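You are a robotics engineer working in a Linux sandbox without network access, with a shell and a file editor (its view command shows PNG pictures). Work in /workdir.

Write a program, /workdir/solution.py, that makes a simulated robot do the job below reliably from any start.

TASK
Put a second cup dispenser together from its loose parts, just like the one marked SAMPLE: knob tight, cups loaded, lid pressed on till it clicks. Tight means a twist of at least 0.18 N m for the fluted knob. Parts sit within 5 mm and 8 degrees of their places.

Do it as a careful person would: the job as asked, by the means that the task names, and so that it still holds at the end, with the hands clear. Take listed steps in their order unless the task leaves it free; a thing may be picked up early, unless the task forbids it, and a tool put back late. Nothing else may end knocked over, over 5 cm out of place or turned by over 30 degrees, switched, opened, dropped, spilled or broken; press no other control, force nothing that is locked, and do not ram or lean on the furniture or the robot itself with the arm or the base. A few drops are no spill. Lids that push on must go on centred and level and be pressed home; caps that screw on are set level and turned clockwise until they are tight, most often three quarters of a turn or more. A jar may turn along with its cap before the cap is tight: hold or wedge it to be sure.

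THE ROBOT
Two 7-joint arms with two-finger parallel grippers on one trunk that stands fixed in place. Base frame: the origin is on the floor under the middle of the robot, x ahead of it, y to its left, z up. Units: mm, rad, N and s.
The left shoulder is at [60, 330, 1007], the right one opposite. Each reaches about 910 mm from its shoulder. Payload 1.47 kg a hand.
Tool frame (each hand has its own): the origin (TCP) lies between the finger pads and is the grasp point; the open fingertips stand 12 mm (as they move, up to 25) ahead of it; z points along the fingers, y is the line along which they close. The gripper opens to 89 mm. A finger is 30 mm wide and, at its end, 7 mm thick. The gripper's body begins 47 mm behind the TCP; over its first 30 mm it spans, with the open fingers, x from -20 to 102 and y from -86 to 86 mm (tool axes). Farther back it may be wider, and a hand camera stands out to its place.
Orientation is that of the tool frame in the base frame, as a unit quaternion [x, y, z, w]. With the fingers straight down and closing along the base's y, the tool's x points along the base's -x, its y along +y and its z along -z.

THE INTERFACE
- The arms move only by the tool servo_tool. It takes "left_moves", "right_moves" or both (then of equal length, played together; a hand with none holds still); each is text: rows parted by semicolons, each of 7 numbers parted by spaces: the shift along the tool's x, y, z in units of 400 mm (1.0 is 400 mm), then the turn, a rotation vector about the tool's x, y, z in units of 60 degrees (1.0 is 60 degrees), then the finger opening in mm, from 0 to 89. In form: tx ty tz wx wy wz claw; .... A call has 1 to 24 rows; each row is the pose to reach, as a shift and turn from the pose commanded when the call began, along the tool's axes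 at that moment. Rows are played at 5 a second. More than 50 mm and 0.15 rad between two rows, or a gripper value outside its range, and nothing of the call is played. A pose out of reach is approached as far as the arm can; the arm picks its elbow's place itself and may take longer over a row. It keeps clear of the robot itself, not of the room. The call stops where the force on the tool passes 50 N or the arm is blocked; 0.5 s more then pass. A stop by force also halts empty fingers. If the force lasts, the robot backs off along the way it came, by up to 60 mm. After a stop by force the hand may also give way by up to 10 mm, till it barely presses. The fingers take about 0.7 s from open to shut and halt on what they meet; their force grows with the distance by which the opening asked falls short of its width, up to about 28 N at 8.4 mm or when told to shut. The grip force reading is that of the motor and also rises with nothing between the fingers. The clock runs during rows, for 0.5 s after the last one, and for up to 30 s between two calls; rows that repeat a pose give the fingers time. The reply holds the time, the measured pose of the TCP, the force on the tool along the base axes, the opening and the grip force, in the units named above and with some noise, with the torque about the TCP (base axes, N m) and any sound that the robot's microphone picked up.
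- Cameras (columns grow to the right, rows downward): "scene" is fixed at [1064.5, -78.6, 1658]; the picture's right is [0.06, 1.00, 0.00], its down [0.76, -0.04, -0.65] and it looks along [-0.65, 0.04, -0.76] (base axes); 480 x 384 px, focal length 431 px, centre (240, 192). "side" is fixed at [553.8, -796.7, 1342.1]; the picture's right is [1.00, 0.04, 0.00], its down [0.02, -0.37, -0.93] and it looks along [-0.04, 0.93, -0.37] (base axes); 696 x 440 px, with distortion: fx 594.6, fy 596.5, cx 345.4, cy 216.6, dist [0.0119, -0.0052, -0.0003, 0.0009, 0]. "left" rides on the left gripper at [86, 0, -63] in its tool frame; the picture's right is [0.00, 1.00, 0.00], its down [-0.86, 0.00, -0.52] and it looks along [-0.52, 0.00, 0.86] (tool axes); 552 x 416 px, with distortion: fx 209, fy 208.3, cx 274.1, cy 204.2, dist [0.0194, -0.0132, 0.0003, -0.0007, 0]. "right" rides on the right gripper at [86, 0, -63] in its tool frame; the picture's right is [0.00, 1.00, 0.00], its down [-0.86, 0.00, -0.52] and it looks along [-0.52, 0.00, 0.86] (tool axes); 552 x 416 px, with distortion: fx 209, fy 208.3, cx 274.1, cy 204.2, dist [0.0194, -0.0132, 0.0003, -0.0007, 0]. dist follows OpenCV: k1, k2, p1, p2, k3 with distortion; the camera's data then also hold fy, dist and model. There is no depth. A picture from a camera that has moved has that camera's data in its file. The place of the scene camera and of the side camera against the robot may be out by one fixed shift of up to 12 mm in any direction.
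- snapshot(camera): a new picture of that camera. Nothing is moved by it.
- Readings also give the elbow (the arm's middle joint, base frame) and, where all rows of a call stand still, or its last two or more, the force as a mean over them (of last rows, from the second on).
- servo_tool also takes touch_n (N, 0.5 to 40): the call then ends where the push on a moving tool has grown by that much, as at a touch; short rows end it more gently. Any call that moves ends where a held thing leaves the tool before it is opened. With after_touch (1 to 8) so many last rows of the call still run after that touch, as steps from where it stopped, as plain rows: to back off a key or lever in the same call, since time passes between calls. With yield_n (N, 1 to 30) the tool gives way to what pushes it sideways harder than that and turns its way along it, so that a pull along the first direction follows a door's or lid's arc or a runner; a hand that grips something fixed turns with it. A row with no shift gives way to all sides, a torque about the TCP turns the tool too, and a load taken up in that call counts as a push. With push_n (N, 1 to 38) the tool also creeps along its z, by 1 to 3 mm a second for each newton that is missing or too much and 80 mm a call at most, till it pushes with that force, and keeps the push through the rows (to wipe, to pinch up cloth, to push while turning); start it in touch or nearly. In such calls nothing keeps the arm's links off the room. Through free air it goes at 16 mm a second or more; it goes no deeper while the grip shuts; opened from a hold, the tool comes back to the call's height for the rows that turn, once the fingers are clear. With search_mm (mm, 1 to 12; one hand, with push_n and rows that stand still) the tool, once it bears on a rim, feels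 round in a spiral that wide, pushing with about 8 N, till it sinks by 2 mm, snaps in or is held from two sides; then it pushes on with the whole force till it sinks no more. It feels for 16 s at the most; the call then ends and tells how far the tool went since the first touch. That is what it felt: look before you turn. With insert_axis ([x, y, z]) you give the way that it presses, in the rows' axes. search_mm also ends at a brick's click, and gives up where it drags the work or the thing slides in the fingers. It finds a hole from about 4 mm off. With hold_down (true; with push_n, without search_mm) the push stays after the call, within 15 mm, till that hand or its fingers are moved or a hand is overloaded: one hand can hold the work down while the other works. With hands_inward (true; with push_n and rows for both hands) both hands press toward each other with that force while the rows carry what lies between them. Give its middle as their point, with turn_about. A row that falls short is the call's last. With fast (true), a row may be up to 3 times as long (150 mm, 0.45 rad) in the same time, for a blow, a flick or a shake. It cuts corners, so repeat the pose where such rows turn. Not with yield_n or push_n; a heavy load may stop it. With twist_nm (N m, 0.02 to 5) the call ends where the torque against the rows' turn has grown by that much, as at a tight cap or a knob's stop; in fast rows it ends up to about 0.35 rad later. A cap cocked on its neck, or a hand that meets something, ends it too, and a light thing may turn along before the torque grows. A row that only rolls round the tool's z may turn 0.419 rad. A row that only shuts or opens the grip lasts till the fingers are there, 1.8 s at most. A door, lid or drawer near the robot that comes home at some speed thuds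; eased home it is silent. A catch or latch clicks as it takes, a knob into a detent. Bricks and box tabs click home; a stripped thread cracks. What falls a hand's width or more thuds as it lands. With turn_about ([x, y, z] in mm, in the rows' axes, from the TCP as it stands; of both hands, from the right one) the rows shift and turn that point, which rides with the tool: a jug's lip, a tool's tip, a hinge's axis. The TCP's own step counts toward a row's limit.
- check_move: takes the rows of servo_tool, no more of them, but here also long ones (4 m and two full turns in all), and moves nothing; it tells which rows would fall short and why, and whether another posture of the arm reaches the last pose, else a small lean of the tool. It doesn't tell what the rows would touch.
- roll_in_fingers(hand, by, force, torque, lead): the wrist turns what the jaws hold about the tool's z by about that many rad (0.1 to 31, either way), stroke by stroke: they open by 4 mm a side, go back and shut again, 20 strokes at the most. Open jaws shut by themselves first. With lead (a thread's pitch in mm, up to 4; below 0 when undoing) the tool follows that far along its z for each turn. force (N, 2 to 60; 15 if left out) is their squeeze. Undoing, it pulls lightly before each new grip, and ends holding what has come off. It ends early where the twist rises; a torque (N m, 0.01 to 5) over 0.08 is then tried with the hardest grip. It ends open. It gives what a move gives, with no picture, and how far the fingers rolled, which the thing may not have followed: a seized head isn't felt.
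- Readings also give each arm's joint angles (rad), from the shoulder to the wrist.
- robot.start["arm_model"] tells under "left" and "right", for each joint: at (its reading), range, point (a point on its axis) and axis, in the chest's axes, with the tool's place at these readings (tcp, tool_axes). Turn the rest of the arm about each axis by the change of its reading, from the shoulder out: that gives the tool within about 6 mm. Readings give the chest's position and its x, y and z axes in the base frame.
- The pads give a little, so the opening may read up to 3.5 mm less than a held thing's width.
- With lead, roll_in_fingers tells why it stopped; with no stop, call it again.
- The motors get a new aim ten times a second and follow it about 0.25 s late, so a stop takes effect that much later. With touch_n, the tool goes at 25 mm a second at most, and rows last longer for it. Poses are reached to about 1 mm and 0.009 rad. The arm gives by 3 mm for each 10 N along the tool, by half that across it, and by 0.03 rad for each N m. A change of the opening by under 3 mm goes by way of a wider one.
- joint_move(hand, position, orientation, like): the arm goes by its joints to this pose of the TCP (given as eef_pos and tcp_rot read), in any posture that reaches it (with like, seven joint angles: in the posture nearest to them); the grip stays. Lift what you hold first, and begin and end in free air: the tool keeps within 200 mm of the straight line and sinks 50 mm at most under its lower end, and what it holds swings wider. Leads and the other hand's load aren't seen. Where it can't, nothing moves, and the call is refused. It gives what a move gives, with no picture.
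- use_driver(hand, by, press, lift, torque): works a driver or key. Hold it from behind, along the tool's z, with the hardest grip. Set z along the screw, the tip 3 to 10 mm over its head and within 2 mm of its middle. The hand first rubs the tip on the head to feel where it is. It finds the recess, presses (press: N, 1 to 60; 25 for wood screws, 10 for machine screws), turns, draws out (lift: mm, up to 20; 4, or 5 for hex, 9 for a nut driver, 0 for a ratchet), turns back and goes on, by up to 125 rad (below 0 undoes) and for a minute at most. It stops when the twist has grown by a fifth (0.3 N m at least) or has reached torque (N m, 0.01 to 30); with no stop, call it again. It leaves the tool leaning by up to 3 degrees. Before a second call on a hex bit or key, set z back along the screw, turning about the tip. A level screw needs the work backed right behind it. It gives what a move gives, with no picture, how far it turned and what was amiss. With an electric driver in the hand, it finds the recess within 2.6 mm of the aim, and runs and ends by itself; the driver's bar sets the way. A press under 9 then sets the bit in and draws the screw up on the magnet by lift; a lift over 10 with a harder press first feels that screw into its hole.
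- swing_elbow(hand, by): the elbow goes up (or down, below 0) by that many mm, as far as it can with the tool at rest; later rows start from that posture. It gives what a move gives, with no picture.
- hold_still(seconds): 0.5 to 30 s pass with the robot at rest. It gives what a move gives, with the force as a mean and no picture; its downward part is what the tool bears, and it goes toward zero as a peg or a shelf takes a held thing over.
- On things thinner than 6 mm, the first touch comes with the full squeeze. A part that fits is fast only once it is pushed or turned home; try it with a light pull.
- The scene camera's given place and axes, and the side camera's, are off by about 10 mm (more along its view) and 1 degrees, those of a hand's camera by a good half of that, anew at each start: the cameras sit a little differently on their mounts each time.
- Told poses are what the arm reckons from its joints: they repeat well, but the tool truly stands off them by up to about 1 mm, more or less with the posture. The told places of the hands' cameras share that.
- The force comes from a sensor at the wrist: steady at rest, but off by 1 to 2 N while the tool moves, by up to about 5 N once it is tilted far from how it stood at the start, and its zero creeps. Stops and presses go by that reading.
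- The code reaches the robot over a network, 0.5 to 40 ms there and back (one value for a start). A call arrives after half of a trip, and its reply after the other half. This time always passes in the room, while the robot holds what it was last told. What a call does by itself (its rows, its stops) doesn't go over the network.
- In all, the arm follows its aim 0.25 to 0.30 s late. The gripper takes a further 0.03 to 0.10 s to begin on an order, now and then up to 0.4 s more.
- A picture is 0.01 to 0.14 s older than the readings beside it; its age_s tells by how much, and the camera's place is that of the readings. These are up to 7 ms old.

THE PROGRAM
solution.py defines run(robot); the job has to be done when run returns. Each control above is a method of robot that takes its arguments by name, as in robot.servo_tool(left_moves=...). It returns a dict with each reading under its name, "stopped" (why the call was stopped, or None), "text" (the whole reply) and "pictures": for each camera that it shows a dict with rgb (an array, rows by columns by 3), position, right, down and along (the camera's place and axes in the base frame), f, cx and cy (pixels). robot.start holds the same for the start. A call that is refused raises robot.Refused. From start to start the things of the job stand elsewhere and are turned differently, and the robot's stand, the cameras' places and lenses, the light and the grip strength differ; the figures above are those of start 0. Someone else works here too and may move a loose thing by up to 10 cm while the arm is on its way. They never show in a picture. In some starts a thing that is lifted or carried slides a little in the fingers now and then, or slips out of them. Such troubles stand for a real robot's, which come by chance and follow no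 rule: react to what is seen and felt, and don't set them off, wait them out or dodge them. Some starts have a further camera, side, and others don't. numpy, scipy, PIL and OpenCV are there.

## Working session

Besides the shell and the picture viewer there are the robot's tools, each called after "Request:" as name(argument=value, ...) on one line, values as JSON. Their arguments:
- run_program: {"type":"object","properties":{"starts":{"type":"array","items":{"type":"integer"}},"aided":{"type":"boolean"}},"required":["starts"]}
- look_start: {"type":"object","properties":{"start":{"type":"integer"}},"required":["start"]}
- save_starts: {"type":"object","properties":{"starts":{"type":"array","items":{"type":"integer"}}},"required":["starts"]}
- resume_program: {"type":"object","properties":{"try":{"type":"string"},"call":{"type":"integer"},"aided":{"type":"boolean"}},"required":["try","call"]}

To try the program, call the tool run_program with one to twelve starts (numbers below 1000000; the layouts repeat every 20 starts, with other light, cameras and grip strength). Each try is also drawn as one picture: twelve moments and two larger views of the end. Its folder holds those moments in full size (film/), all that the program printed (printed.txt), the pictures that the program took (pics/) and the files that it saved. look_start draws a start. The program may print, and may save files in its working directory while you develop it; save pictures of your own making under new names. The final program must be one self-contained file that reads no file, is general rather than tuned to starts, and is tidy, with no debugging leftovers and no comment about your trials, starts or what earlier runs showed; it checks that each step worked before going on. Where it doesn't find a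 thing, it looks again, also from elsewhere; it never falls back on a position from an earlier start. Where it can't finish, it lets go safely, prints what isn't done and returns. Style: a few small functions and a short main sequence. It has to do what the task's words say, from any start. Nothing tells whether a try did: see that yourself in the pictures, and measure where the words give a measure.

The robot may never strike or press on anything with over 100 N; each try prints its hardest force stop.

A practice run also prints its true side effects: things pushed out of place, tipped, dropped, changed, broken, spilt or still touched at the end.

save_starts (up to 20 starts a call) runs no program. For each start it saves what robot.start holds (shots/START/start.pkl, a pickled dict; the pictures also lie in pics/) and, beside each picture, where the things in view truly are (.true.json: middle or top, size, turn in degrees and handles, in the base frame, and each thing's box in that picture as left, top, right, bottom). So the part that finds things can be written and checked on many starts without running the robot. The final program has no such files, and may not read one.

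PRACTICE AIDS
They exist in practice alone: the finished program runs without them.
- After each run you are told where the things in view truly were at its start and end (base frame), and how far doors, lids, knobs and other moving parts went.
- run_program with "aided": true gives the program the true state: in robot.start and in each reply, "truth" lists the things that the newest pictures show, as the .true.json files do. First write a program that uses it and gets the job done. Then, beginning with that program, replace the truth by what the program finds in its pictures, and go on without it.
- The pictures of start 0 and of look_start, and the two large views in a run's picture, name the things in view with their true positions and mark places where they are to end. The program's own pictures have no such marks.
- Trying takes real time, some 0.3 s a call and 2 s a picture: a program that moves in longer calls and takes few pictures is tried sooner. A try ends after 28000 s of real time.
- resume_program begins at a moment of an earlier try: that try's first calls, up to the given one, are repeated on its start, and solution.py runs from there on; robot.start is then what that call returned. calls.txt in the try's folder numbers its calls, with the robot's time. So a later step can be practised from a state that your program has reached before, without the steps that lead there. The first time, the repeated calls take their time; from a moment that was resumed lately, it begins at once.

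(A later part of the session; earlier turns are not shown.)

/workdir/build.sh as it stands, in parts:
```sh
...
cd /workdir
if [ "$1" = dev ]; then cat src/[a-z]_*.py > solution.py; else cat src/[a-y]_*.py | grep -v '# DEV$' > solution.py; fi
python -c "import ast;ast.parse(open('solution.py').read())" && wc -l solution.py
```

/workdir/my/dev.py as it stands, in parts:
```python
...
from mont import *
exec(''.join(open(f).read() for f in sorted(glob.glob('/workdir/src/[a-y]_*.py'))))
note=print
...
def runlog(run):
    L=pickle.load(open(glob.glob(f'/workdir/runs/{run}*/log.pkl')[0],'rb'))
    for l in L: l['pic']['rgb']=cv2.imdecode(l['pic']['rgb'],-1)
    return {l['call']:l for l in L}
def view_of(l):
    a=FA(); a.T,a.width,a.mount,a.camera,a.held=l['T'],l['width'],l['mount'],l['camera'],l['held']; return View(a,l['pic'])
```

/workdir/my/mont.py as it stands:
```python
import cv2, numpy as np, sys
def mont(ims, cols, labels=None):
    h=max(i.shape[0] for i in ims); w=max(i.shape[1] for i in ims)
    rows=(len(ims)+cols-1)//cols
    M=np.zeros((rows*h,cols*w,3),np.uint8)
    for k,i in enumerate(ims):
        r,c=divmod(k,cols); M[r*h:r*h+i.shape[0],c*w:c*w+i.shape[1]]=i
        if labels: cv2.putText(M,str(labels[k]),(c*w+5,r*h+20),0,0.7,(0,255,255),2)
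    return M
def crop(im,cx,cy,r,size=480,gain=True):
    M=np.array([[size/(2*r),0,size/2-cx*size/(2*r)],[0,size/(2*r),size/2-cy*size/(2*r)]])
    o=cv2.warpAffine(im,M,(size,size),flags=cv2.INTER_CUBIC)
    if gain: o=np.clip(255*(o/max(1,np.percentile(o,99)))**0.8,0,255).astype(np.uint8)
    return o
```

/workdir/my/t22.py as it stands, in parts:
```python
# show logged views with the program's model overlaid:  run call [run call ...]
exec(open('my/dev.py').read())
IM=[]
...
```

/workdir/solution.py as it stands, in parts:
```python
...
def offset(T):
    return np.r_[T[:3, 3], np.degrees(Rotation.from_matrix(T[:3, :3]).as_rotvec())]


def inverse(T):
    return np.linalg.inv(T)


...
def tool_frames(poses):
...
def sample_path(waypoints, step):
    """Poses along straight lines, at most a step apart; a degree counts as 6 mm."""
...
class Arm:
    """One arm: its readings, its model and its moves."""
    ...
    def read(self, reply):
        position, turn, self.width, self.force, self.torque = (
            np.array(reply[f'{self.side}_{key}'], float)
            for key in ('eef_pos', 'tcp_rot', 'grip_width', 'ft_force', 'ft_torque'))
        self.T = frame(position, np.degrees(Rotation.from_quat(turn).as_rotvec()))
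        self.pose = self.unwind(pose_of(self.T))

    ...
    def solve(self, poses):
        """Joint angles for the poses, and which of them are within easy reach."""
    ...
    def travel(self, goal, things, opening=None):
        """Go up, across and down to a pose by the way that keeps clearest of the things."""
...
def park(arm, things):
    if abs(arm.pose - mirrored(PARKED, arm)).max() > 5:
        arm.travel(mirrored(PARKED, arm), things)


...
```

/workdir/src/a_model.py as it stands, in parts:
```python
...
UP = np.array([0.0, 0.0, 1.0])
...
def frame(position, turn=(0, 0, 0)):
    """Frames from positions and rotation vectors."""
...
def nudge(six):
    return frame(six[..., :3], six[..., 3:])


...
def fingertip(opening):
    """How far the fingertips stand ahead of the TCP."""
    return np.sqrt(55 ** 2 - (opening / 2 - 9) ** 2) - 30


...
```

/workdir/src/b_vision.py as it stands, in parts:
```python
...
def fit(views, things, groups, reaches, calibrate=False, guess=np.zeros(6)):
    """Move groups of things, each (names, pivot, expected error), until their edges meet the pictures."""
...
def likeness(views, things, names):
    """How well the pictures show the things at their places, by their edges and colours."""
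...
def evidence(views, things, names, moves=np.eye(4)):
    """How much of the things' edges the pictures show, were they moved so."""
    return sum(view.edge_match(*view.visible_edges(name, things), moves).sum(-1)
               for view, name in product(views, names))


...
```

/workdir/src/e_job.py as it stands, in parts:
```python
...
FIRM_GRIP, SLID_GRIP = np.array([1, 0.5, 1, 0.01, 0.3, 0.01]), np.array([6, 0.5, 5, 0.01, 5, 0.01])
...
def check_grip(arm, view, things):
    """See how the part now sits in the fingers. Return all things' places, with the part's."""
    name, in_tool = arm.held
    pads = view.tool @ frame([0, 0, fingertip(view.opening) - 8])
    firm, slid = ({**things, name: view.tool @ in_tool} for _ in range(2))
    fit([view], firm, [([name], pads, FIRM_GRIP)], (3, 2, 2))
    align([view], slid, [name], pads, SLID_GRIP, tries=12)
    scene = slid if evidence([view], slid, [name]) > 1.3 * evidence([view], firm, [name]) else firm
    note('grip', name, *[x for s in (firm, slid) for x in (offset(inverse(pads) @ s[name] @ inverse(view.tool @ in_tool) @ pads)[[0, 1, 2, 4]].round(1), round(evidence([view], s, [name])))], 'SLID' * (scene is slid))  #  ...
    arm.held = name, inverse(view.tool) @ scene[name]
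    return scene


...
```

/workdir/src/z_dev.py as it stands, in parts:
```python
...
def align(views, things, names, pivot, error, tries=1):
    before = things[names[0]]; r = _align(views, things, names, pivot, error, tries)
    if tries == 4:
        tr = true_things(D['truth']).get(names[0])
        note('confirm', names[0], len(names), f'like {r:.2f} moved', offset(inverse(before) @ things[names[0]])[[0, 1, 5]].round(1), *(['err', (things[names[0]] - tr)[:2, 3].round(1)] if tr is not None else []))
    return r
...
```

View /workdir/my/a.png

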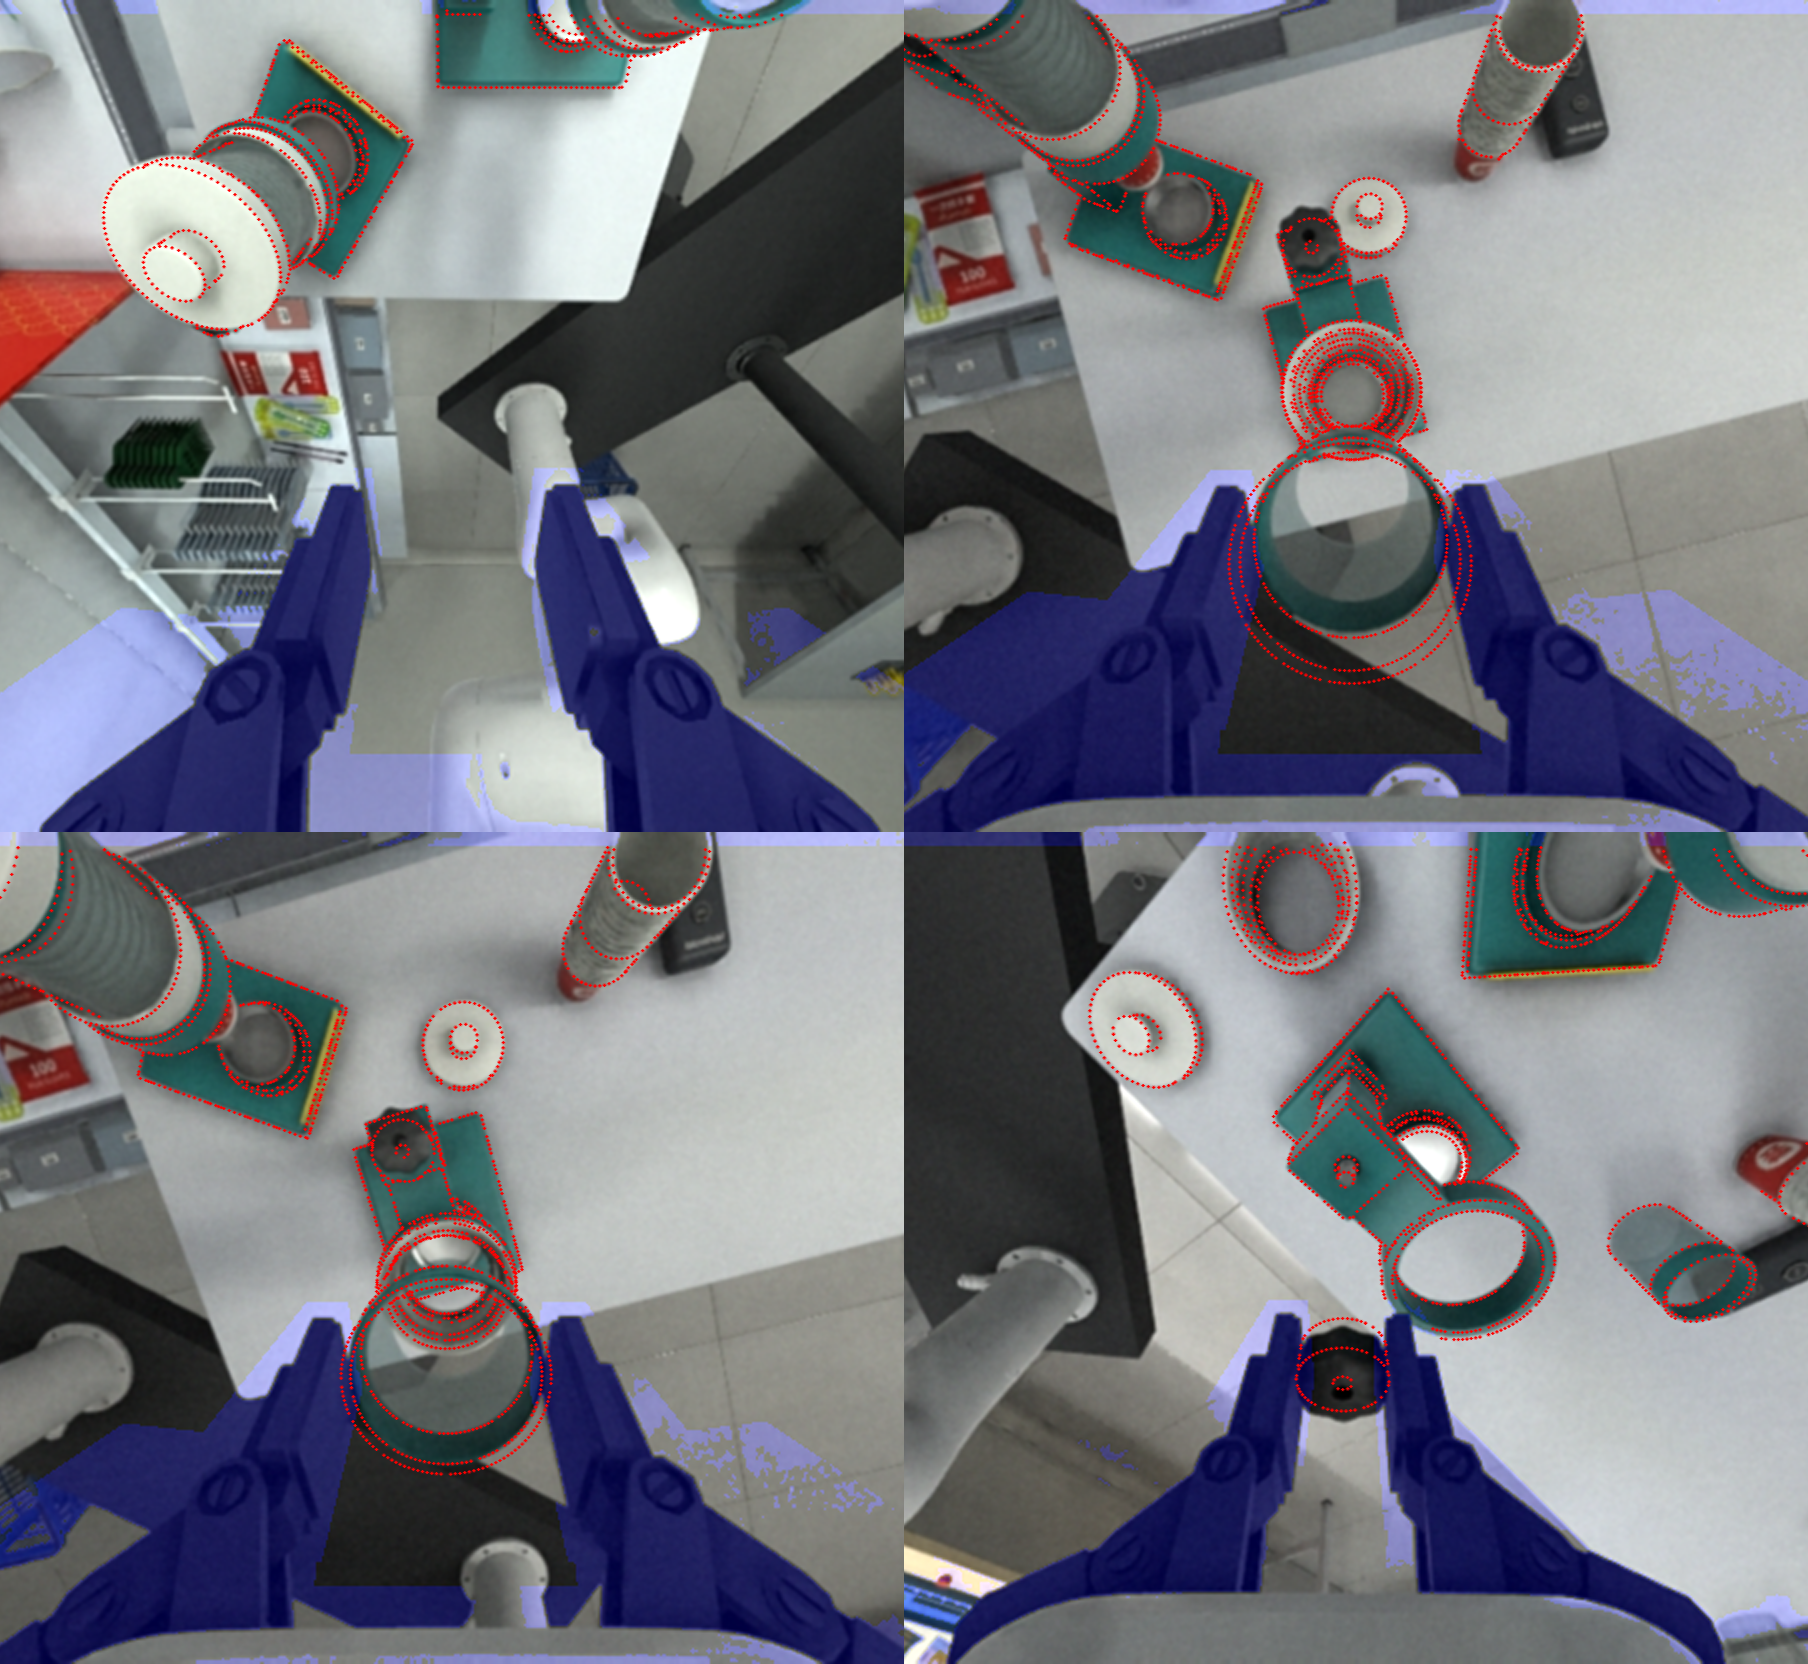

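```bash
cd /workdir && awk '$1>=183 && $1<=205' runs/013_start41/dev.txt | cut -c1-220; awk '$1>=98 && $1<=116' runs/013_start42/dev.txt | cut -c1-220;  awk '$1>=230' runs/013_start40/dev.txt | cut -c1-220; cat runs/013_start41/pics/191_left.json 2>/dev/null | head -c 600; ls runs/013_start41/pics | tail -40 | tr '\n' ' '
```

```text
183  799       r t=322.7 n=2 [ 475.2    4.8 1282.7   31.1   30.2] F [-0.2, 0.3, -0.7] Tz 0.03 w 49.8   
184  806       r t=326.3 n=15 [ 475.     5.  1223.7   31.1   30.2] F [-0.1, 0.1, -0.5] Tz 0.03 w 49.8 {'touch_n': 6}  
185  821       r t=329.8 n=15 [ 474.8    5.1 1168.7   31.1   30.2] F [-0.1, 0.4, -0.7] Tz 0.03 w 49.8 {'touch_n': 6}  
186  823       r t=330.7 n=1 [ 474.8    5.1 1168.7   31.1   30.2] F [0.0, 0.4, -0.4] Tz 0.03 w 63.5   
187  825       r t=332.0 n=4 [ 474.7    4.7 1229.3   31.1   30.2] F [-0.2, 0.3, -0.5] Tz 0.02 w 63.5   
188  827 confirm base 8 like 0.28 moved [-4.  -0.5 -0.1] err [-2.3 -3.5]
188  827 done cups 0.39
188  828 TAKE lid left [627.  74. 942. -45. -10.] [ 480.    6. 1177. -119.  -10.] gap 16.5 cost 42
189  834       r t=337.5 n=15 [ 251.2 -400.5 1269.2   -0.    -0.2] F [0.2, 0.3, -0.3] Tz 0.0 w 63.5   
190  838       l t=340.9 n=21 [ 450.   156.4 1268.7  -44.    -9.8] F [0.0, 0.7, 0.5] Tz 0.01 w 44.8   
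191  839 confirm lid 1 like 0.00 moved [ 0. -0. -0.] err [-0.4  0.1]
191  839 SETBACK the lid is not where it was
192  843       l t=344.0 n=11 [ 249.4  399.9 1270.3   -0.1   -0.2] F [0.1, 0.3, -0.2] Tz 0.0 w 44.8   
193  848       l t=348.1 n=17 [ 451.   130.7 1251.   -90.    30. ] F [0.1, 0.3, -0.1] Tz -0.01 w 88.9   
195  853       l t=352.1 n=16 [ 480.8   89.8 1250.     0.1   29.9] F [0.1, 0.5, 0.0] Tz -0.03 w 88.9   
197  858       l t=355.3 n=12 [ 248.8  400.4 1269.9   -0.2    0.2] F [0.3, 0.2, -0.2] Tz 0.01 w 88.9   
198  862       r t=359.4 n=17 [ 449.4 -129.4 1249.7   90.    29.8] F [-0.2, 0.5, -0.2] Tz 0.0 w 88.9   
200  867       r t=363.4 n=16 [ 480.7  -89.9 1250.6    0.2   30.3] F [-0.2, 0.2, -0.4] Tz 0.04 w 88.9   
202  872       r t=366.5 n=12 [ 248.3 -400.  1270.1   -0.2   -0.1] F [0.2, 0.5, -0.4] Tz 0.0 w 88.9   
202  877 confirm base 8 like 0.25 moved [-3.6  0.1 -0.1] err [-2.4 -2.9]
202  878 confirm lid 1 like 0.50 moved [ 0.6 -0.4  0. ] err [ 0.2 -0.3]
202  878 survey base:[-2.4 -2.9 -0. ]-0.1 sample:[ 0.3 -0.7  0. ]0.2 lid:[ 0.2 -0.3 -0. ] dish:[-2.1 -3.1 -0. ] column:[-3.  -2.4 -0. ]-0.1 bracket:[-2.3 -1.8  3. ]-0.1 knob:[-2.  -2.4 -6. ] collar:[-2.1 -2.1  4. ] tube:
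202  878 TAKE lid left [627.  74. 942. -45. -10.] [ 478.    3. 1177. -119.  -10.] gap 16.6 cost 40
203  888       l t=375.9 n=21 [ 450.8  158.  1268.4  -43.6   -9.8] F [-0.8, 0.2, 0.5] Tz -0.02 w 45.2   
204  889 confirm lid 1 like 0.00 moved [-0.  0.  0.] err [ 0.2 -0.3]
204  889 SETBACK the lid is not where it was
205  890       l t=377.0 n=1 [ 450.9  157.9 1268.2  -43.6   -9.9] F [-0.2, 0.2, 0.1] Tz -0.01 w 59.3   
 98  535       r t=209.2 n=4 [ 435.2   18.2 1116.7   96.9    0.7] F [0.0, 0.2, -0.2] Tz -0.01 w 26.0   
 99  536       r t=210.1 n=2 [ 434.    19.2 1116.6   96.9    0.7] F [0.0, 0.0, -0.1] Tz 0.0 w 26.0   
100  538 look, held knob true-est [-0.3  2.2  1.8]
100  538 grip knob [-0. -0.  0.  0.] 41 [-0.2 -0.   0.2 -0.2] 41 
100  538 target knob [ 434.9   16.6 1073. ] 142.5 base [491.8 -27.3 900. ] 142.5
101  541       r t=211.4 n=2 [ 435.3   19.1 1109.4   97.4    0.3] F [0.7, 0.0, 0.0] Tz -0.01 w 26.0   
102  544       r t=212.9 n=7 [ 435.5   19.3 1102.5   97.4    0.3] F [-0.1, 0.2, 0.3] Tz 0.0 w 26.0 {'touch_n': 6} stopped in row 5 (right hand): the force on the tool changed by as much as was asked; the  
103  547       r t=213.9 n=2 [ 435.1   18.9 1119.4   97.4    0.4] F [0.0, 0.4, -0.5] Tz 0.0 w 26.0   
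104  550       r t=215.4 n=4 [ 440.1  -25.4 1131.5   97.     0.9] F [0.4, 0.2, -0.3] Tz 0.0 w 26.0   
105  552 look, held knob true-est [-0.5  1.7  1.9]
105  552 grip knob [-0. -0. -0. -0.] 45 [-0.3 -0.   0.2 -0.2] 46 
105  553 confirm base 4 like 0.41 moved [ 0.1 -0.1  0.1] err [-0.1  0.6]
106  558       r t=217.9 n=4 [ 434.2   19.4 1116.    96.9    0.5] F [0.3, 0.2, -0.4] Tz -0.01 w 26.0   
107  560 look, held knob true-est [-0.3  2.1  1.4]
107  560 grip knob [ 0. -0.  0. -0.] 40 [-0.1 -0.   0.1 -0.1] 40 
107  560 target knob [ 434.9   16.6 1073. ] 142.5 base [491.8 -27.2 900. ] 142.6
108  562       r t=219.2 n=2 [ 435.3   19.  1108.8   97.     0.3] F [0.5, 0.2, -0.6] Tz 0.0 w 26.0   
109  566       r t=220.8 n=7 [ 435.1   19.1 1102.6   97.     0.7] F [0.1, -0.1, 0.3] Tz 0.0 w 26.0 {'touch_n': 6} stopped in row 5 (right hand): the force on the tool changed by as much as was asked; the  
110  578       r t=225.8 n=8 [ 435.5   16.2 1097.6   97.     0.3] F [0.1, 0.8, 1.0] Tz 0.0 w 26.0 {'push_n': 8, 'search_mm': 4} stopped in row 8 (right hand): it sank and bears again, or is held from two sides; the com 
111  582       r t=226.9 n=4 [ 435.5   16.3 1097.6   97.     0.3] F [0.2, 0.6, 0.4] Tz 0.0 w 26.0 {'touch_n': 6} stopped in row 3 (right hand): the force on the tool changed by as much as was asked; the  
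112  583       r t=227.9 n=1 [ 435.5   16.3 1097.5   97.     0.3] F [0.4, 0.3, -0.1] Tz -0.01 w 41.2   
113  585       r t=229.3 n=4 [ 434.4   16.  1157.8   97.     0.3] F [0.4, 0.0, 0.0] Tz 0.01 w 41.2   
114  586       r t=230.2 n=2 [ 436.1   16.6 1157.2   97.1    0.5] F [0.6, 0.1, -0.3] Tz 0.0 w 41.2   
115  590 confirm base 5 like 0.37 moved [-0.1  0.1 -0.1] err [-0.1  0.5]
115  590 SETBACK the knob does not show in its place
116  591       r t=232.1 n=1 [ 436.1   16.5 1157.1   97.1    0.5] F [0.5, 0.0, 0.1] Tz -0.01 w 55.2   
230  983       l t=444.3 n=4 [ 494.4  -69.3 1194.7  -45.4   19.8] F [0.1, -0.4, 0.0] Tz 0.01 w 21.6   
231  984 look, held lid true-est [ 0.1 -0.2 -1.5]
231  985 grip lid [ 0.1 -0.  -0.1 -0. ] 78 [ 0.2  0.  -0.1 -0.1] 79 
231  985 target lid [ 499.5  -73.9 1135. ] 30.2 base [499.7 -74.1 900. ] 30.2
232  989       l t=445.9 n=2 [ 495.5  -68.3 1188.1  -45.4   20.3] F [-0.2, -0.8, -0.2] Tz 0.03 w 21.6   
233  990       l t=446.9 n=2 [ 495.3  -70.4 1188.2  -45.4   19.8] F [0.2, -0.2, 0.0] Tz -0.01 w 21.6   
234  996       l t=448.9 n=7 [ 493.7  -70.4 1175.5  -45.4   20.5] F [-0.4, -0.7, 1.8] Tz 0.03 w 21.6 {'touch_n': 6} stopped in row 7 (left hand): the force on the tool changed by as much as was asked; the c 
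235 1005       l t=451.0 n=8 [ 491.9  -71.9 1171.5  -45.5   21.4] F [-3.4, -1.3, 17.0] Tz 0.06 w 21.6 {'push_n': 18}  
236 1015       l t=453.2 n=8 [ 491.2  -70.9 1170.3  -45.5   21.7] F [-5.1, 0.0, 24.0] Tz 0.11 w 21.6 {'push_n': 24}  snap
237 1023       l t=455.5 n=1 [ 491.1  -69.9 1172.6  -45.5   21.3] F [-0.1, -0.6, -0.1] Tz 0.02 w 35.6   
238 1026       l t=456.9 n=4 [ 496.   -70.3 1208.6  -45.6   20.3] F [-0.2, -0.5, 0.0] Tz 0.02 w 35.6   
239 1027       l t=458.1 n=3 [ 490.7  -69.8 1233.1  -45.5   21. ] F [0.0, -0.8, -0.2] Tz 0.03 w 35.6   
240 1030 confirm base 9 like 0.28 moved [-0.9  0.6 -0.6] err [-3.6 -2. ]
240 1030 done lid 0.48
241 1032       l t=460.5 n=1 [ 490.8  -69.6 1233.   -45.5   21. ] F [0.0, -0.9, -0.1] Tz 0.02 w 49.6   
242 1038       l t=464.5 n=16 [ 248.4  399.1 1267.8    0.3    0.5] F [0.0, -0.1, 0.0] Tz 0.0 w 49.6   
254_left.json 254_left.png 256_left.json 256_left.png 259_right.json 259_right.png 262_right.json 262_right.png 265_left.json 265_left.png 269_left.json 269_left.png 272_left.json 272_left.png 275_right.json 275_right.png 277_right.json 277_right.png 281_left.json 281_left.png 284_left.json 284_left.png 286_left.json 286_left.png 289_right.json 289_right.png 291_right.json 291_right.png 295_left.json 295_left.png 299_left.json 299_left.png 301_left.json 301_left.png 305_right.json 305_right.png 307_right.json 307_right.png 310_left.json 310_left.png 
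```

```bash
cd /workdir && cat > my/e7.py <<'EOF'
import pickle
TH={THINGS}
def rows(arm,frames):
    return ';'.join(' '.join(f'{v:.5f}' for v in np.r_[offset(inverse(arm.T) @ T) / [400, 400, 400, 60, 60, 60], 45]) for T in frames)
def run(robot):
    np.set_printoptions(suppress=True,precision=2,linewidth=200)
    L,R=Arm(robot,'left'),Arm(robot,'right')
    things={k:np.array(v) for k,v in TH.items()}
    for a in (L,R): park(a,things)
    mv=Arm.move
    def move(arm,*w,**k):
        print('route',np.array(w))
        P=sample_path(np.array([arm.pose,*w]),60)[1:25]
        r=robot.check_move(**{arm.side+'_moves':rows(arm,tool_frames(P))}); print({k:v for k,v in r.items() if k!='pictures'})
        print(np.c_[P,arm.solve(P)[0],arm.solve(P)[1]])
        return mv(arm,*w,**k)
    Arm.move=move
    sd=Arm.send
    def send(arm,*a,**k):
        r=sd(arm,*a,**k); print(r['text']); print(r.keys()); return r
    Arm.send=send
    L.travel(np.array([627,74,1002,-45,-10.]),things,45)
    print(L.limits)
    park(L,things)
    R.travel(np.array([598,-14,1130,90,10.]),things,45)
    R.move(np.array([598,-14,1170,90,10.]))
EOF
python - <<'EOF'
exec(open('my/dev.py').read())
l=runlog('013_start41')[191]
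s=''.join(open(f).read() for f in sorted(glob.glob('src/[a-y]_*.py')))
open('solution.py','w').write(s+open('my/e7.py').read().replace('{THINGS}',repr({k:v.round(4).tolist() for k,v in l['things'].items()})))
EOF
```

```text
(no output)
```

Request:
run_program(starts=[41], aided=true)

```text
start 41: the program ran to its end; ended at 29 s after 12 calls; force stops 0; side effects: none; picture: runs/014_start41/film.png
truly, at the start (base frame, mm): dispenser base middle [499.0, 25.0, 930.0], turned -44.0 degrees; drip dish middle [330.0, 92.0, 909.0], turned -102.0 degrees; square column middle [564.0, -58.0, 981.0], turned -55.0 degrees; ring bracket middle [679.0, -230.0, 912.0], turned -134.0 degrees; collar middle [440.0, 124.0, 917.0], turned -41.0 degrees; clear tube middle [544.0, -145.0, 937.0], turned 47.0 degrees; cup stack middle [716.0, 22.0, 968.0], turned -146.0 degrees; fluted knob middle [432.0, -62.0, 908.0], turned 27.0 degrees; dispenser lid middle [625.0, 76.0, 915.0], turned -41.0 degrees; sample cup dispenser middle [537.0, 233.0, 1031.0], turned 10.0 degrees
truly, at the end (base frame, mm): dispenser base middle [499.0, 25.0, 930.0], turned -44.0 degrees; drip dish middle [330.0, 92.0, 909.0], turned -102.0 degrees; square column middle [564.0, -58.0, 981.0], turned -55.0 degrees; ring bracket middle [679.0, -230.0, 912.0], turned -134.0 degrees; collar middle [440.0, 124.0, 917.0], turned -41.0 degrees; clear tube middle [544.0, -145.0, 937.0], turned 47.0 degrees; cup stack middle [716.0, 22.0, 968.0], turned -146.0 degrees; fluted knob middle [432.0, -62.0, 908.0], turned 27.0 degrees; dispenser lid middle [625.0, 76.0, 915.0], turned -41.0 degrees; sample cup dispenser middle [537.0, 233.0, 1031.0], turned 10.0 degrees;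 scanner power key middle [788.0, -32.0, 924.0], slid to -0.0 (shut 0.0, open 2.0); scan key middle [811.0, -9.0, 924.0], slid to -0.0 (shut 0.0, open 2.0); pocket scanner middle [810.0, -9.0, 912.0], turned -45.0 degrees; blank ticket holder middle [779.0, 197.0, 885.0], slid to 0.0 (shut 0.0, open 1533.0); coin print paper cup middle [873.0, 170.0, 939.0], turned 30.0 degrees; coin print paper cup middle [826.0, 234.0, 939.0], turned -87.0 degrees
truly, parts that move: scanner power key slides from 0 (shut) to 2 (open) mm: -0 at the start, -0 to -0 on the way, -0 at the end; scan key slides from 0 (shut) to 2 (open) mm: -0 at the start, -0 to -0 on the way, -0 at the end; blank ticket holder slides from 0 (shut) to 1533 (open) mm: 0 at the start, 0 to 0 on the way, 0 at the end
shut_open': [0.0, 2.0]}, {'name': 'sample cup dispenser', 'centre': [537.0, 233.0, 1031.0], 'size': [110.0, 142.0, 262.0], 'yaw': 10.0, 'tilt': 0, 'foot_top_z': [900.0, 1162.0]}, {'name': 'scan key', 'centre': [811.0, -9.0, 924.0], 'handles': [[811.0, -9.0, 926.0]], 'moves': 'slides', 'axis': [0.0, 0.0, -1.0], 'now': -0.0, 'shut_open': [0.0, 2.0]}, {'name': 'pocket scanner', 'centre': [810.0, -9.0, 912.0], 'size': [48.0, 127.0, 24.0], 'yaw': -45.0, 'tilt': 0, 'foot_top_z': [900.0, 924.0]}, {'name': 'blank ticket holder', 'centre': [779.0, 197.0, 885.0], 'handles': [[783.0, 201.0, 899.0]], 'moves': 'slides', 'axis': [0.71, -0.71, 0.0], 'now': 0.0, 'shut_open': [0.0, 1533.0]}, {'name': 'coin print paper cup', 'centre': [873.0, 170.0, 939.0], 'size': [73.0, 73.0, 79.0], 'yaw': 30.0, 'tilt': 0, 'foot_top_z': [900.0, 979.0]}, {'name': 'coin print paper cup', 'centre': [826.0, 234.0, 939.0], 'size': [73.0, 73.0, 79.0], 'yaw': -87.0, 'tilt': 0, 'foot_top_z': [900.0, 979.0]}]}
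[[ 598.    -14.   1170.     90.     10.      0.52    0.67   -0.17    0.53    0.28    1.86   -1.09    0.  ]]
time_s: 29.4
left_eef_pos: [250.0, 400.2, 1269.5]
left_tcp_rot: [1.0, -0.002, 0.002, 0.001]
left_ft_force: [0.2, 0.0, 0.2]
left_ft_torque: [0.01, 0.03, 0.0]
left_grip_width: 45.2
left_gripper_force: 0.1
left_joint angles: [0.178, -0.661, -0.211, 1.658, -0.15, 2.124, -0.073]
left_elbow: [-74.9, 366.1, 1270.0]
right_eef_pos: [598.0, -15.1, 1148.9]
right_tcp_rot: [0.703, 0.706, 0.062, -0.061]
right_ft_force: [0.0, 0.0, -0.4]
right_ft_torque: [-0.02, 0.0, 0.01]
right_grip_width: 44.8
right_gripper_force: 0.0
right_joint angles: [0.428, 0.782, 0.148, 0.384, 0.047, 1.892, -1.028]
right_elbow: [278.1, -222.1, 1178.0]
right hand out of reach, approached as far as the arm can: row 1 (row 1: the arm is stretched; short by 20.0 mm and 0.0 rad)
right joints allow a turn about the tool's z of: [4.189, -2.094]
chest position: [-0.1, 0.0, 1006.9]
chest axes: [[1.0, 0.0, 0.0], [0.0, 1.0, 0.0], [0.0, 0.0, 1.0]]
dict_keys(['stopped', 'text', 'time_s', 'left_eef_pos', 'left_tcp_rot', 'left_ft_force', 'left_ft_torque', 'left_grip_width', 'left_gripper_force', 'left_joint angles', 'left_elbow', 'right_eef_pos', 'right_tcp_rot', 'right_ft_force', 'right_ft_torque', 'right_grip_width', 'right_gripper_force', 'right_joint angles', 'right_elbow', 'right hand out of reach, approached as far as the arm can', "right joints allow a turn about the tool's z of", 'chest position', 'chest axes', 'truth', 'pictures'])
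```

```bash
cd /workdir && sed "s/'truth': .*//" runs/014_start41/printed.txt | cut -c1-1500 | grep -v '^left_\(ft\|grip\|tcp\)\|^right_\(ft\|grip\|tcp\)\|^chest\|^dict_keys' | head -130
```

```text
route [[ 193.42  378.59 1270.3    -0.34   -0.23]
 [ 456.83  150.81 1270.3   -45.    -10.  ]
 [ 627.     74.   1002.    -45.    -10.  ]]
{'stopped': None, 'text': 'left hand would fall short: row 8 (row 8: the arm is stretched; short by 10.0 mm and 0.017 rad; another posture of the arm reaches the last pose)', 'left hand would fall short': 'row 8 (row 8: the arm is stretched; short by 10.0 mm and 0.017 rad; another posture of the arm reaches the last pose)', 
[[ 222.06  388.99 1270.3    -0.34   -0.23   -0.27   -0.7    -0.03    1.69   -0.02    2.15   -0.31    1.  ]
 [ 193.42  378.59 1270.3    -0.34   -0.23   -0.27   -0.77   -0.02    1.71   -0.02    2.2    -0.3     1.  ]
 [ 237.32  340.62 1270.3    -7.79   -1.86   -0.01   -0.66   -0.01    1.67   -0.02    2.17   -0.17    1.  ]
 [ 281.22  302.66 1270.3   -15.23   -3.49    0.16   -0.52   -0.01    1.58   -0.02    2.14   -0.13    1.  ]
 [ 325.13  264.7  1270.3   -22.67   -5.11    0.28   -0.35   -0.02    1.46   -0.02    2.12   -0.14    1.  ]
 [ 369.03  226.73 1270.3   -30.11   -6.74    0.37   -0.16   -0.02    1.28   -0.03    2.14   -0.19    1.  ]
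 [ 412.93  188.77 1270.3   -37.56   -8.37    0.44    0.08   -0.04    1.     -0.04    2.2    -0.27    1.  ]
 [ 456.83  150.81 1270.3   -45.    -10.      0.49    0.58   -0.1     0.21   -0.02    2.51   -0.41    0.  ]
 [ 485.19  138.01 1225.58  -45.    -10.      0.5     0.4    -0.06    0.7    -0.04    2.2    -0.38    1.  ]
 [ 513.55  125.2  1180.87  -45.    -10.      0.5     0.39   -0.06    0.86   -0.04    2.05   -0.37    1.  ]
 [ 541.92  112.4  1136.15  -45.    -10.      0.49    0.45   -0.06    0.93   -0.03    1.93   -0.36    1.  ]
 [ 570.28   99.6  1091.43  -45.    -10.      0.49    0.53   -0.07    0.94   -0.03    1.84   -0.36    1.  ]
 [ 598.64   86.8  1046.72  -45.    -10.      0.49    0.64   -0.07    0.89   -0.02    1.78   -0.36    1.  ]
 [ 627.     74.   1002.    -45.    -10.      0.48    0.8    -0.07    0.75   -0.01    1.75   -0.36    1.  ]]
time_s: 19.1
left_eef_pos: [450.4, 158.6, 1269.2]
left_joint angles: [0.44, 0.459, 0.044, 0.421, -0.103, 2.426, -0.347]
left_elbow: [219.0, 253.1, 1246.9]
left hand out of reach, approached as far as the arm can: row 11 (row 11: the arm is stretched; short by 10.0 mm and 0.017 rad)
right_eef_pos: [251.0, -399.6, 1270.7]
right_joint angles: [-0.105, -0.627, -0.099, 1.653, -0.072, 2.114, -0.225]
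right_elbow: [-69.0, -322.0, 1275.1]
left joints allow a turn about the tool's z of: [2.793, -3.491]
[[-3.05 -2.02 -3.05 -0.05 -3.05 -1.66 -3.05]
 [ 3.05  2.06  3.05  3.16  3.05  3.11  3.05]]
route [[ 391.81  184.31 1270.    -43.36   -9.93]
 [ 221.47  389.5  1270.     -0.      0.  ]
 [ 250.    400.   1270.     -0.      0.  ]]
{'stopped': None, 'text': 'every row is in reach', 'every row is in reach': '', 
[[ 421.1   171.46 1269.6   -43.36   -9.93    0.49    0.17   -0.05    0.87   -0.06    2.26   -0.35    1.  ]
 [ 391.81  184.31 1270.    -43.36   -9.93    0.5     0.03   -0.04    1.06   -0.06    2.22   -0.34    1.  ]
 [ 357.74  225.35 1270.    -34.69   -7.94    0.4    -0.18   -0.03    1.29   -0.04    2.16   -0.25    1.  ]
 [ 323.67  266.39 1270.    -26.01   -5.96    0.29   -0.35   -0.02    1.45   -0.03    2.14   -0.2     1.  ]
 [ 289.6   307.43 1270.    -17.34   -3.97    0.15   -0.49   -0.02    1.57   -0.02    2.14   -0.18    1.  ]
 [ 255.53  348.47 1270.     -8.67   -1.99   -0.04   -0.61   -0.02    1.64   -0.02    2.14   -0.21    1.  ]
 [ 221.47  389.5  1270.     -0.      0.     -0.27   -0.7    -0.03    1.69   -0.02    2.15   -0.31    1.  ]
 [ 250.    400.   1270.     -0.      0.     -0.27   -0.62   -0.03    1.66   -0.02    2.11   -0.31    1.  ]]
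time_s: 22.9
left_eef_pos: [249.9, 400.5, 1269.5]
left_joint angles: [0.178, -0.661, -0.213, 1.658, -0.152, 2.126, -0.075]
left_elbow: [-74.9, 366.1, 1270.0]
right_eef_pos: [251.0, -399.6, 1270.7]
right_joint angles: [-0.105, -0.627, -0.099, 1.653, -0.072, 2.114, -0.225]
right_elbow: [-69.0, -322.0, 1275.1]
left joints allow a turn about the tool's z of: [4.363, -4.887]
route [[ 193.57 -378.36 1270.7     0.12   -0.23]
 [ 436.61 -108.79 1270.7    90.     10.  ]
 [ 598.    -14.   1130.     90.     10.  ]]
{'stopped': None, 'text': 'every row is in reach', 'every row is in reach': '', 
[[ 222.18 -388.73 1270.7     0.12   -0.23   -0.27   -0.69   -0.03    1.69   -0.02    2.15   -0.3     1.  ]
 [ 193.57 -378.36 1270.7     0.12   -0.23   -0.27   -0.77   -0.02    1.71   -0.02    2.2    -0.3     1.  ]
 [ 217.87 -351.41 1270.7     9.1     0.79   -0.07   -0.74   -0.02    1.71   -0.01    2.16   -0.25    1.  ]
 [ 242.18 -324.45 1270.7    18.09    1.82    0.09   -0.7    -0.03    1.7    -0.01    2.11   -0.25    1.  ]
 [ 266.48 -297.49 1270.7    27.08    2.84    0.23   -0.65   -0.04    1.68   -0.01    2.06   -0.28    1.  ]
 [ 290.79 -270.53 1270.7    36.07    3.86    0.34   -0.58   -0.05    1.65   -0.01    2.01   -0.34    1.  ]
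 [ 315.09 -243.58 1270.7    45.06    4.89    0.43   -0.51   -0.08    1.62   -0.      1.96   -0.42    1.  ]
 [ 339.39 -216.62 1270.7    54.05    5.91    0.51   -0.43   -0.1     1.56    0.01    1.92   -0.53    1.  ]
 [ 363.7  -189.66 1270.7    63.03    6.93    0.57   -0.34   -0.13    1.5     0.03    1.89   -0.65    1.  ]
 [ 388.   -162.71 1270.7    72.02    7.95    0.62   -0.24   -0.17    1.41    0.06    1.87   -0.78    1.  ]
 [ 412.31 -135.75 1270.7    81.01    8.98    0.67   -0.12   -0.22    1.29    0.11    1.87   -0.93    1.  ]
 [ 436.61 -108.79 1270.7    90.     10.      0.7     0.02   -0.28    1.14    0.17    1.91   -1.08    1.  ]
 [ 476.96  -85.09 1235.53   90.     10.      0.69    0.12   -0.29    1.13    0.2     1.82   -1.11    1.  ]
 [ 517.3   -61.4  1200.35   90.     10.      0.68    0.25   -0.3     1.08    0.24    1.75   -1.13    1.  ]
 [ 557.65  -37.7  1165.17   90.     10.      0.65    0.41   -0.31    0.97    0.28    1.71   -1.14    1.  ]
 [ 598.    -14.   1130.     90.     10.      0.6     0.62   -0.29    0.75    0.33    1.72   -1.14    1.  ]]
time_s: 28.4
left_eef_pos: [249.8, 400.3, 1269.5]
left_joint angles: [0.178, -0.661, -0.213, 1.658, -0.15, 2.126, -0.073]
left_elbow: [-74.9, 366.1, 1270.0]
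right_eef_pos: [598.8, -15.5, 1130.6]
right_joint angles: [0.4, 0.602, 0.14, 0.761, 0.072, 1.695, -1.042]
right_elbow: [249.0, -242.0, 1218.7]
right joints allow a turn about the tool's z of: [4.189, -2.094]
route [[ 598.  -14. 1170.   90.   10.]]
{'stopped': None, 'text': 'right hand would fall short: row 1 (row 1: the arm is stretched; short by 20.0 mm and 0.0 rad; no clear posture reaches the last pose from here; it does with the tool turned by [0.192, -0.175, -0.035] rad about the base axes)', 'right hand would fall short': 'row 1 (row 1: the arm is stretched; short by 20.0 mm and 0.0 rad; no clear posture reaches the last pose from here; it does with the tool turned by [0.192, -0.175, -0.035] rad about the base axes)', 
[[ 598.    -14.   1170.     90.     10.      0.52    0.67   -0.17    0.53    0.28    1.86   -1.09    0.  ]]
time_s: 29.4
left_eef_pos: [250.0, 400.2, 1269.5]
left_joint angles: [0.178, -0.661, -0.211, 1.658, -0.15, 2.124, -0.073]
left_elbow: [-74.9, 366.1, 1270.0]
right_eef_pos: [598.0, -15.1, 1148.9]
right_joint angles: [0.428, 0.782, 0.148, 0.384, 0.047, 1.892, -1.028]
right_elbow: [278.1, -222.1, 1178.0]
right hand out of reach, approached as far as the arm can: row 1 (row 1: the arm is stretched; short by 20.0 mm and 0.0 rad)
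right joints allow a turn about the tool's z of: [4.189, -2.094]
```

```bash
cd /workdir && export OMP_NUM_THREADS=1 OPENBLAS_NUM_THREADS=1; python - <<'EOF'
def sub(f,a,b,cnt=1):
    s=open(f).read(); assert s.count(a)>=1,(f,a); open(f,'w').write(s.replace(a,b,cnt))
def between(f,a,b,new):
    s=open(f).read(); i=s.index(a); j=s.index(b,i); open(f,'w').write(s[:i]+new+s[j:])
f='src/e_job.py'
between(f,"    firm, slid = ({**things","    note('grip'","""    firm, *slides = ({**things, name: frame(-drop * UP) @ view.tool @ in_tool} for drop in (0, 0, 12, 24))
    fit([view], firm, [([name], pads, FIRM_GRIP)], (3, 2, 2))
    for scene in slides:
        align([view], scene, [name], pads, SLID_GRIP, tries=8)
    slid = max(slides, key=lambda scene: evidence([view], scene, [name]))
    scene = slid if evidence([view], slid, [name]) > 1.3 * evidence([view], firm, [name]) else firm
""")
EOF
cat > my/t23.py <<'EOF'
# slide recovery: perturb the believed in-hand pose and see whether check_grip finds the way back
exec(open('my/dev.py').read())
note=lambda *a:None
if len(sys.argv)>2 and '=' in sys.argv[1]: exec(sys.argv.pop(1))
rng=np.random.default_rng(1); R={}
for r in sys.argv[1:]:
    L=runlog(r); ls=[l for l in L.values() if l['held']]
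    for k,l in enumerate(ls):
        n,H=l['held']; v=view_of(l); t0=time.time(); sc=check_grip(v.arm,v,l['things']); dt=time.time()-t0; H1=v.arm.held[1]
        pads=frame([0,0,fingertip(v.opening)-8]); out=[]
        for j in range(3):
            top={'knob':10,'dish':8,'lid':12,'collar':12,'bracket':16}.get(n,25)
            down=-v.tool[2,:3]*rng.uniform(0,top)*(j>0)
            d=np.array([rng.uniform(-10,10)*(j!=1),0,rng.uniform(-3,3),0,rng.uniform(-9,9),0]); d[:3]+=down
            v.arm.held=n,inverse(pads@nudge(d)@inverse(pads))@H1
            check_grip(v.arm,v,l['things']); e=(v.tool@v.arm.held[1]-v.tool@H1)[:3,3]; a=offset(v.arm.held[1]@inverse(H1))[4]
            bad=np.hypot(*e[:2])>1.8 or abs(e[2])>3 or abs(a)>3; R.setdefault(n,[]).append(bad)
            if bad: out.append(f'slide {d[[0,2,4]].round()} err {e.round(1)} {a:.1f}')
        e=(v.tool@H1-v.tool@H)[:3,3]
        print(r,l['call'],n,'%.1fs'%dt,'change',e.round(1),offset(H1@inverse(H))[4].round(1),'like %.2f'%likeness([v],sc,[n]),out or '',flush=True)
print({n:(sum(b),len(b)) for n,b in R.items()})
EOF
(python my/t23.py 012 013_start42 013_start44 > /tmp/a.txt 2>&1 &); timeout 570 python my/t23.py 013_start40 013_start41 > /tmp/b.txt 2>&1; cat /tmp/a.txt /tmp/b.txt
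```

```text
012 19 dish 1.3s change [-0.1  0.   0.8] -0.1 like 0.48 
012 21 dish 1.2s change [0.1 0.  0.1] -0.0 like 0.52 
012 36 column 1.6s change [ 0.2 -0.1  0.7] 0.1 like 0.60 
012 38 column 1.7s change [ 0.3 -0.3  0.2] 0.1 like 0.58 
012 54 bracket 1.3s change [1.4 1.6 2.5] 0.5 like 0.41 
012 56 bracket 1.3s change [0. 0. 0.] 0.0 like 0.35 
012 72 knob 0.7s change [-0.3 -0.1  0.2] 0.0 like 0.37 ['slide [-2.  1. -9.] err [2.3 1.3 1.5] 8.6', 'slide [-1.  9.  7.] err [-1.8 -1.  -1.1] -6.2', 'slide [-6.  8. -5.] err [1.  0.6 0.7] 4.1']
012 74 knob 0.7s change [0.  0.1 0. ] 0.0 like 0.35 ['slide [-9.  2. -6.] err [0.6 0.4 0. ] 4.0', 'slide [-1.  5. -6.] err [2.2 1.3 2.4] 4.7']
012 225 collar 2.7s change [-0.4 -0.4 -0.7] 0.1 like 0.47 
012 227 collar 2.2s change [ 0.  -0.  -0.1] 0.1 like 0.47 
012 242 tube 1.5s change [-0.   0.   1.2] 0.1 like 0.47 
012 244 tube 1.7s change [-0.   0.   0.1] 0.0 like 0.44 
012 258 cups 1.3s change [-0.9 -0.5  1.1] -0.0 like 0.40 
012 260 cups 1.3s change [0.1 0.  0.4] -0.0 like 0.42 
012 294 lid 0.9s change [ 0.9  0.6 -0.1] 0.1 like 0.43 
012 297 lid 0.8s change [0.1 0.  0.2] 0.0 like 0.38 ['slide [-1. -2.  7.] err [-2.3 -1.2  1.4] -7.9', 'slide [-0.  3. -4.] err [ 0.4  0.3 -1.5] 3.3']
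013_start42 21 dish 1.2s change [-0.   0.   0.8] -0.1 like 0.58 
013_start42 23 dish 1.0s change [ 0.1 -0.   0.1] -0.0 like 0.65 
013_start42 40 lid 0.8s change [ 0.1  0.5 -0.3] 0.0 like 0.41 
013_start42 59 column 1.3s change [-0.4  0.4  1.8] -0.3 like 0.53 
013_start42 61 column 1.3s change [ 0.1 -0.1  0.1] 0.0 like 0.50 
013_start42 77 bracket 2.6s change [-0.2  0.5  1.5] 0.1 like 0.60 
013_start42 80 bracket 2.6s change [-0.  0.  0.] -0.0 like 0.59 
013_start42 97 knob 0.6s change [ 0.3 -2.7  1.4] -0.7 like 0.47 ['slide [ 2. -2. -7.] err [-0.1  0.2 -0.4] 3.6', 'slide [-0.  5.  2.] err [ 0.3 -2.4 -1.7] -2.0', 'slide [6. 2. 7.] err [ 0.3 -2.6 -1.3] -4.7']
013_start42 100 knob 0.6s change [ 0. -0. -0.] 0.0 like 0.44 ['slide [ 4. -2. -9.] err [-0.  -0.  -0.6] 4.4', 'slide [-0.  2.  8.] err [ 0.2 -1.4 -0.4] -6.0', 'slide [ 5.  1. -6.] err [ 0.  -0.1 -0.5] 3.4']
013_start42 105 knob 0.6s change [-0. -0.  0.] -0.0 like 0.48 
013_start42 107 knob 0.6s change [-0.  0. -0.] -0.0 like 0.42 ['slide [-5. -1.  8.] err [ 0.1 -1.  -0.2] -5.7', 'slide [-0.  4. -8.] err [ 0.1 -1.3 -1.4] 3.8', 'slide [-7.  5. -9.] err [-0.1  1.5  0.6] 5.2']
013_start44 21 dish 1.3s change [-0.4  0.3  0.1] 0.1 like 0.52 
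013_start44 23 dish 1.2s change [-0.  0. -0.] 0.0 like 0.53 
013_start44 39 knob 0.7s change [ 0.   0.1 -0.1] -0.0 like 0.30 ['slide [ 6. -1.  7.] err [-3.   0.7 -1.7] -5.8', 'slide [ 2.  4. -8.] err [-1.2  0.2 -2.9] 6.9']
013_start44 55 column 1.5s change [0.2 0.  0.2] -0.1 like 0.44 
013_start44 57 column 1.4s change [-0.1  0.   0.2] -0.1 like 0.54 
013_start44 76 bracket 1.1s change [ 0.2 -0.1  0.5] -0.0 like 0.27 
013_start44 78 bracket 1.0s change [ 0.2 -0.1  0.2] -0.0 like 0.24 
013_start40 22 dish 1.3s change [1.2 0.6 0.4] -0.1 like 0.52 
013_start40 24 dish 1.2s change [0.2 0.1 0.2] -0.0 like 0.57 
013_start40 40 lid 1.1s change [ 0.2  0.3 -0.2] 0.0 like 0.42 
013_start40 55 column 1.6s change [ 0.7  0.4 -0.2] -0.1 like 0.44 
013_start40 57 column 1.5s change [0.4 0.3 0.3] 0.1 like 0.49 
013_start40 93 bracket 1.3s change [ 1.7  1.  -4.5] 4.0 like 0.44 
013_start40 96 bracket 1.2s change [ 0.1 -0.   0. ] 0.0 like 0.43 
013_start40 114 cups 1.7s change [0.2 0.  0.7] -0.0 like 0.47 
013_start40 129 knob 0.6s change [-0.  -0.2 -0. ] 0.0 like 0.35 ['slide [ 3. -1.  4.] err [ 0.1 -4.  -3. ] -2.1', 'slide [0. 9. 2.] err [ 0.1 -2.4 -2. ] -1.1', 'slide [-3.  8. -5.] err [ 0.1 -0.6 -1.2] 3.5']
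013_start40 131 knob 0.6s change [ 0.1 -0.  -0.1] 0.0 like 0.32 ['slide [-5. -1. -8.] err [ 0.1 -2.7 -3. ] 4.0', 'slide [ 0.  4. -7.] err [ 0.1 -2.6 -2.6] 3.4', 'slide [-2.  5. -1.] err [ 0.1 -3.4 -2.9] 0.4']
013_start40 172 collar 2.5s change [-0.4 -0.2 -0.8] 0.1 like 0.43 
013_start40 174 collar 2.2s change [-0.1 -0.  -0.3] 0.0 like 0.45 
013_start40 191 tube 1.5s change [ 0.  -0.  -0.3] 0.1 like 0.36 
013_start40 193 tube 1.6s change [ 0.1  0.  -0.3] 0.1 like 0.41 
013_start40 209 cups 1.4s change [0.4 0.2 0.4] 0.0 like 0.45 
013_start40 211 cups 1.5s change [ 0.1  0.  -0.1] -0.0 like 0.40 ['slide [-0.  3. -4.] err [3.  1.8 0.9] 1.4']
013_start40 229 lid 0.9s change [ 0.5 -0.5 -0. ] 0.0 like 0.42 
013_start40 231 lid 0.9s change [ 0.1 -0.   0.1] -0.0 like 0.40 
013_start41 22 dish 1.1s change [-0.1 -0.   0.3] -0.0 like 0.45 
013_start41 24 dish 1.1s change [-0.  -0.1 -0.1] 0.0 like 0.47 
013_start41 41 knob 0.6s change [-0.1 -0.3  0.3] -0.0 like 0.28 ['slide [-0.  1. -7.] err [ 0.7  1.3 -0.1] 7.6', 'slide [ 3.  8. -8.] err [-0.8 -1.2 -3.8] 8.1']
013_start41 56 column 1.3s change [0.1 0.1 0.3] 0.0 like 0.47 ['slide [-0. -1. -2.] err [ 2.2  2.4 -0.9] 1.5']
013_start41 59 column 1.2s change [0.2 0.2 0.2] 0.1 like 0.47 
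013_start41 77 bracket 1.1s change [ 2.   2.1 -4.7] 4.4 like 0.43 
013_start41 80 bracket 1.2s change [0.1 0.  0. ] -0.0 like 0.41 
013_start41 99 knob 0.7s change [-0.2  0.   0.2] -0.0 like 0.29 ['slide [ 0.  7. -1.] err [1.7 1.  1.6] 1.3']
013_start41 101 knob 0.6s change [-0.1  0.1  0.1] -0.0 like 0.30 ['slide [-5. -1.  8.] err [-0.5 -0.3  1.2] -6.7', 'slide [-0.  4. -8.] err [2.6 1.5 1.7] 6.0', 'slide [-7.  5. -9.] err [2.1 1.2 0.8] 8.1']
013_start41 142 collar 2.5s change [0.2 0.  0. ] 0.1 like 0.33 
013_start41 144 collar 2.3s change [-0.1  0.  -1.2] 0.1 like 0.41 
013_start41 160 tube 1.5s change [ -1.8  -1.  -23.5] -1.2 like 0.39 
013_start41 162 tube 1.5s change [-10.9  -6.4  -7.3] -9.7 like 0.41 
013_start41 179 cups 1.3s change [-0.5 -0.2  1. ] -0.1 like 0.40 
013_start41 182 cups 1.4s change [-0.1 -0.1  0.2] -0.1 like 0.39 ['slide [-0. -1.  2.] err [-3.8 -2.3 -0.3] -2.0']
{'dish': (np.int64(0), 12), 'lid': (np.int64(0), 9), 'column': (np.int64(1), 12), 'bracket': (np.int64(0), 12), 'cups': (np.int64(2), 15), 'knob': (np.int64(12), 15), 'collar': (np.int64(0), 12), 'tube': (np.int64(0), 12)}
```

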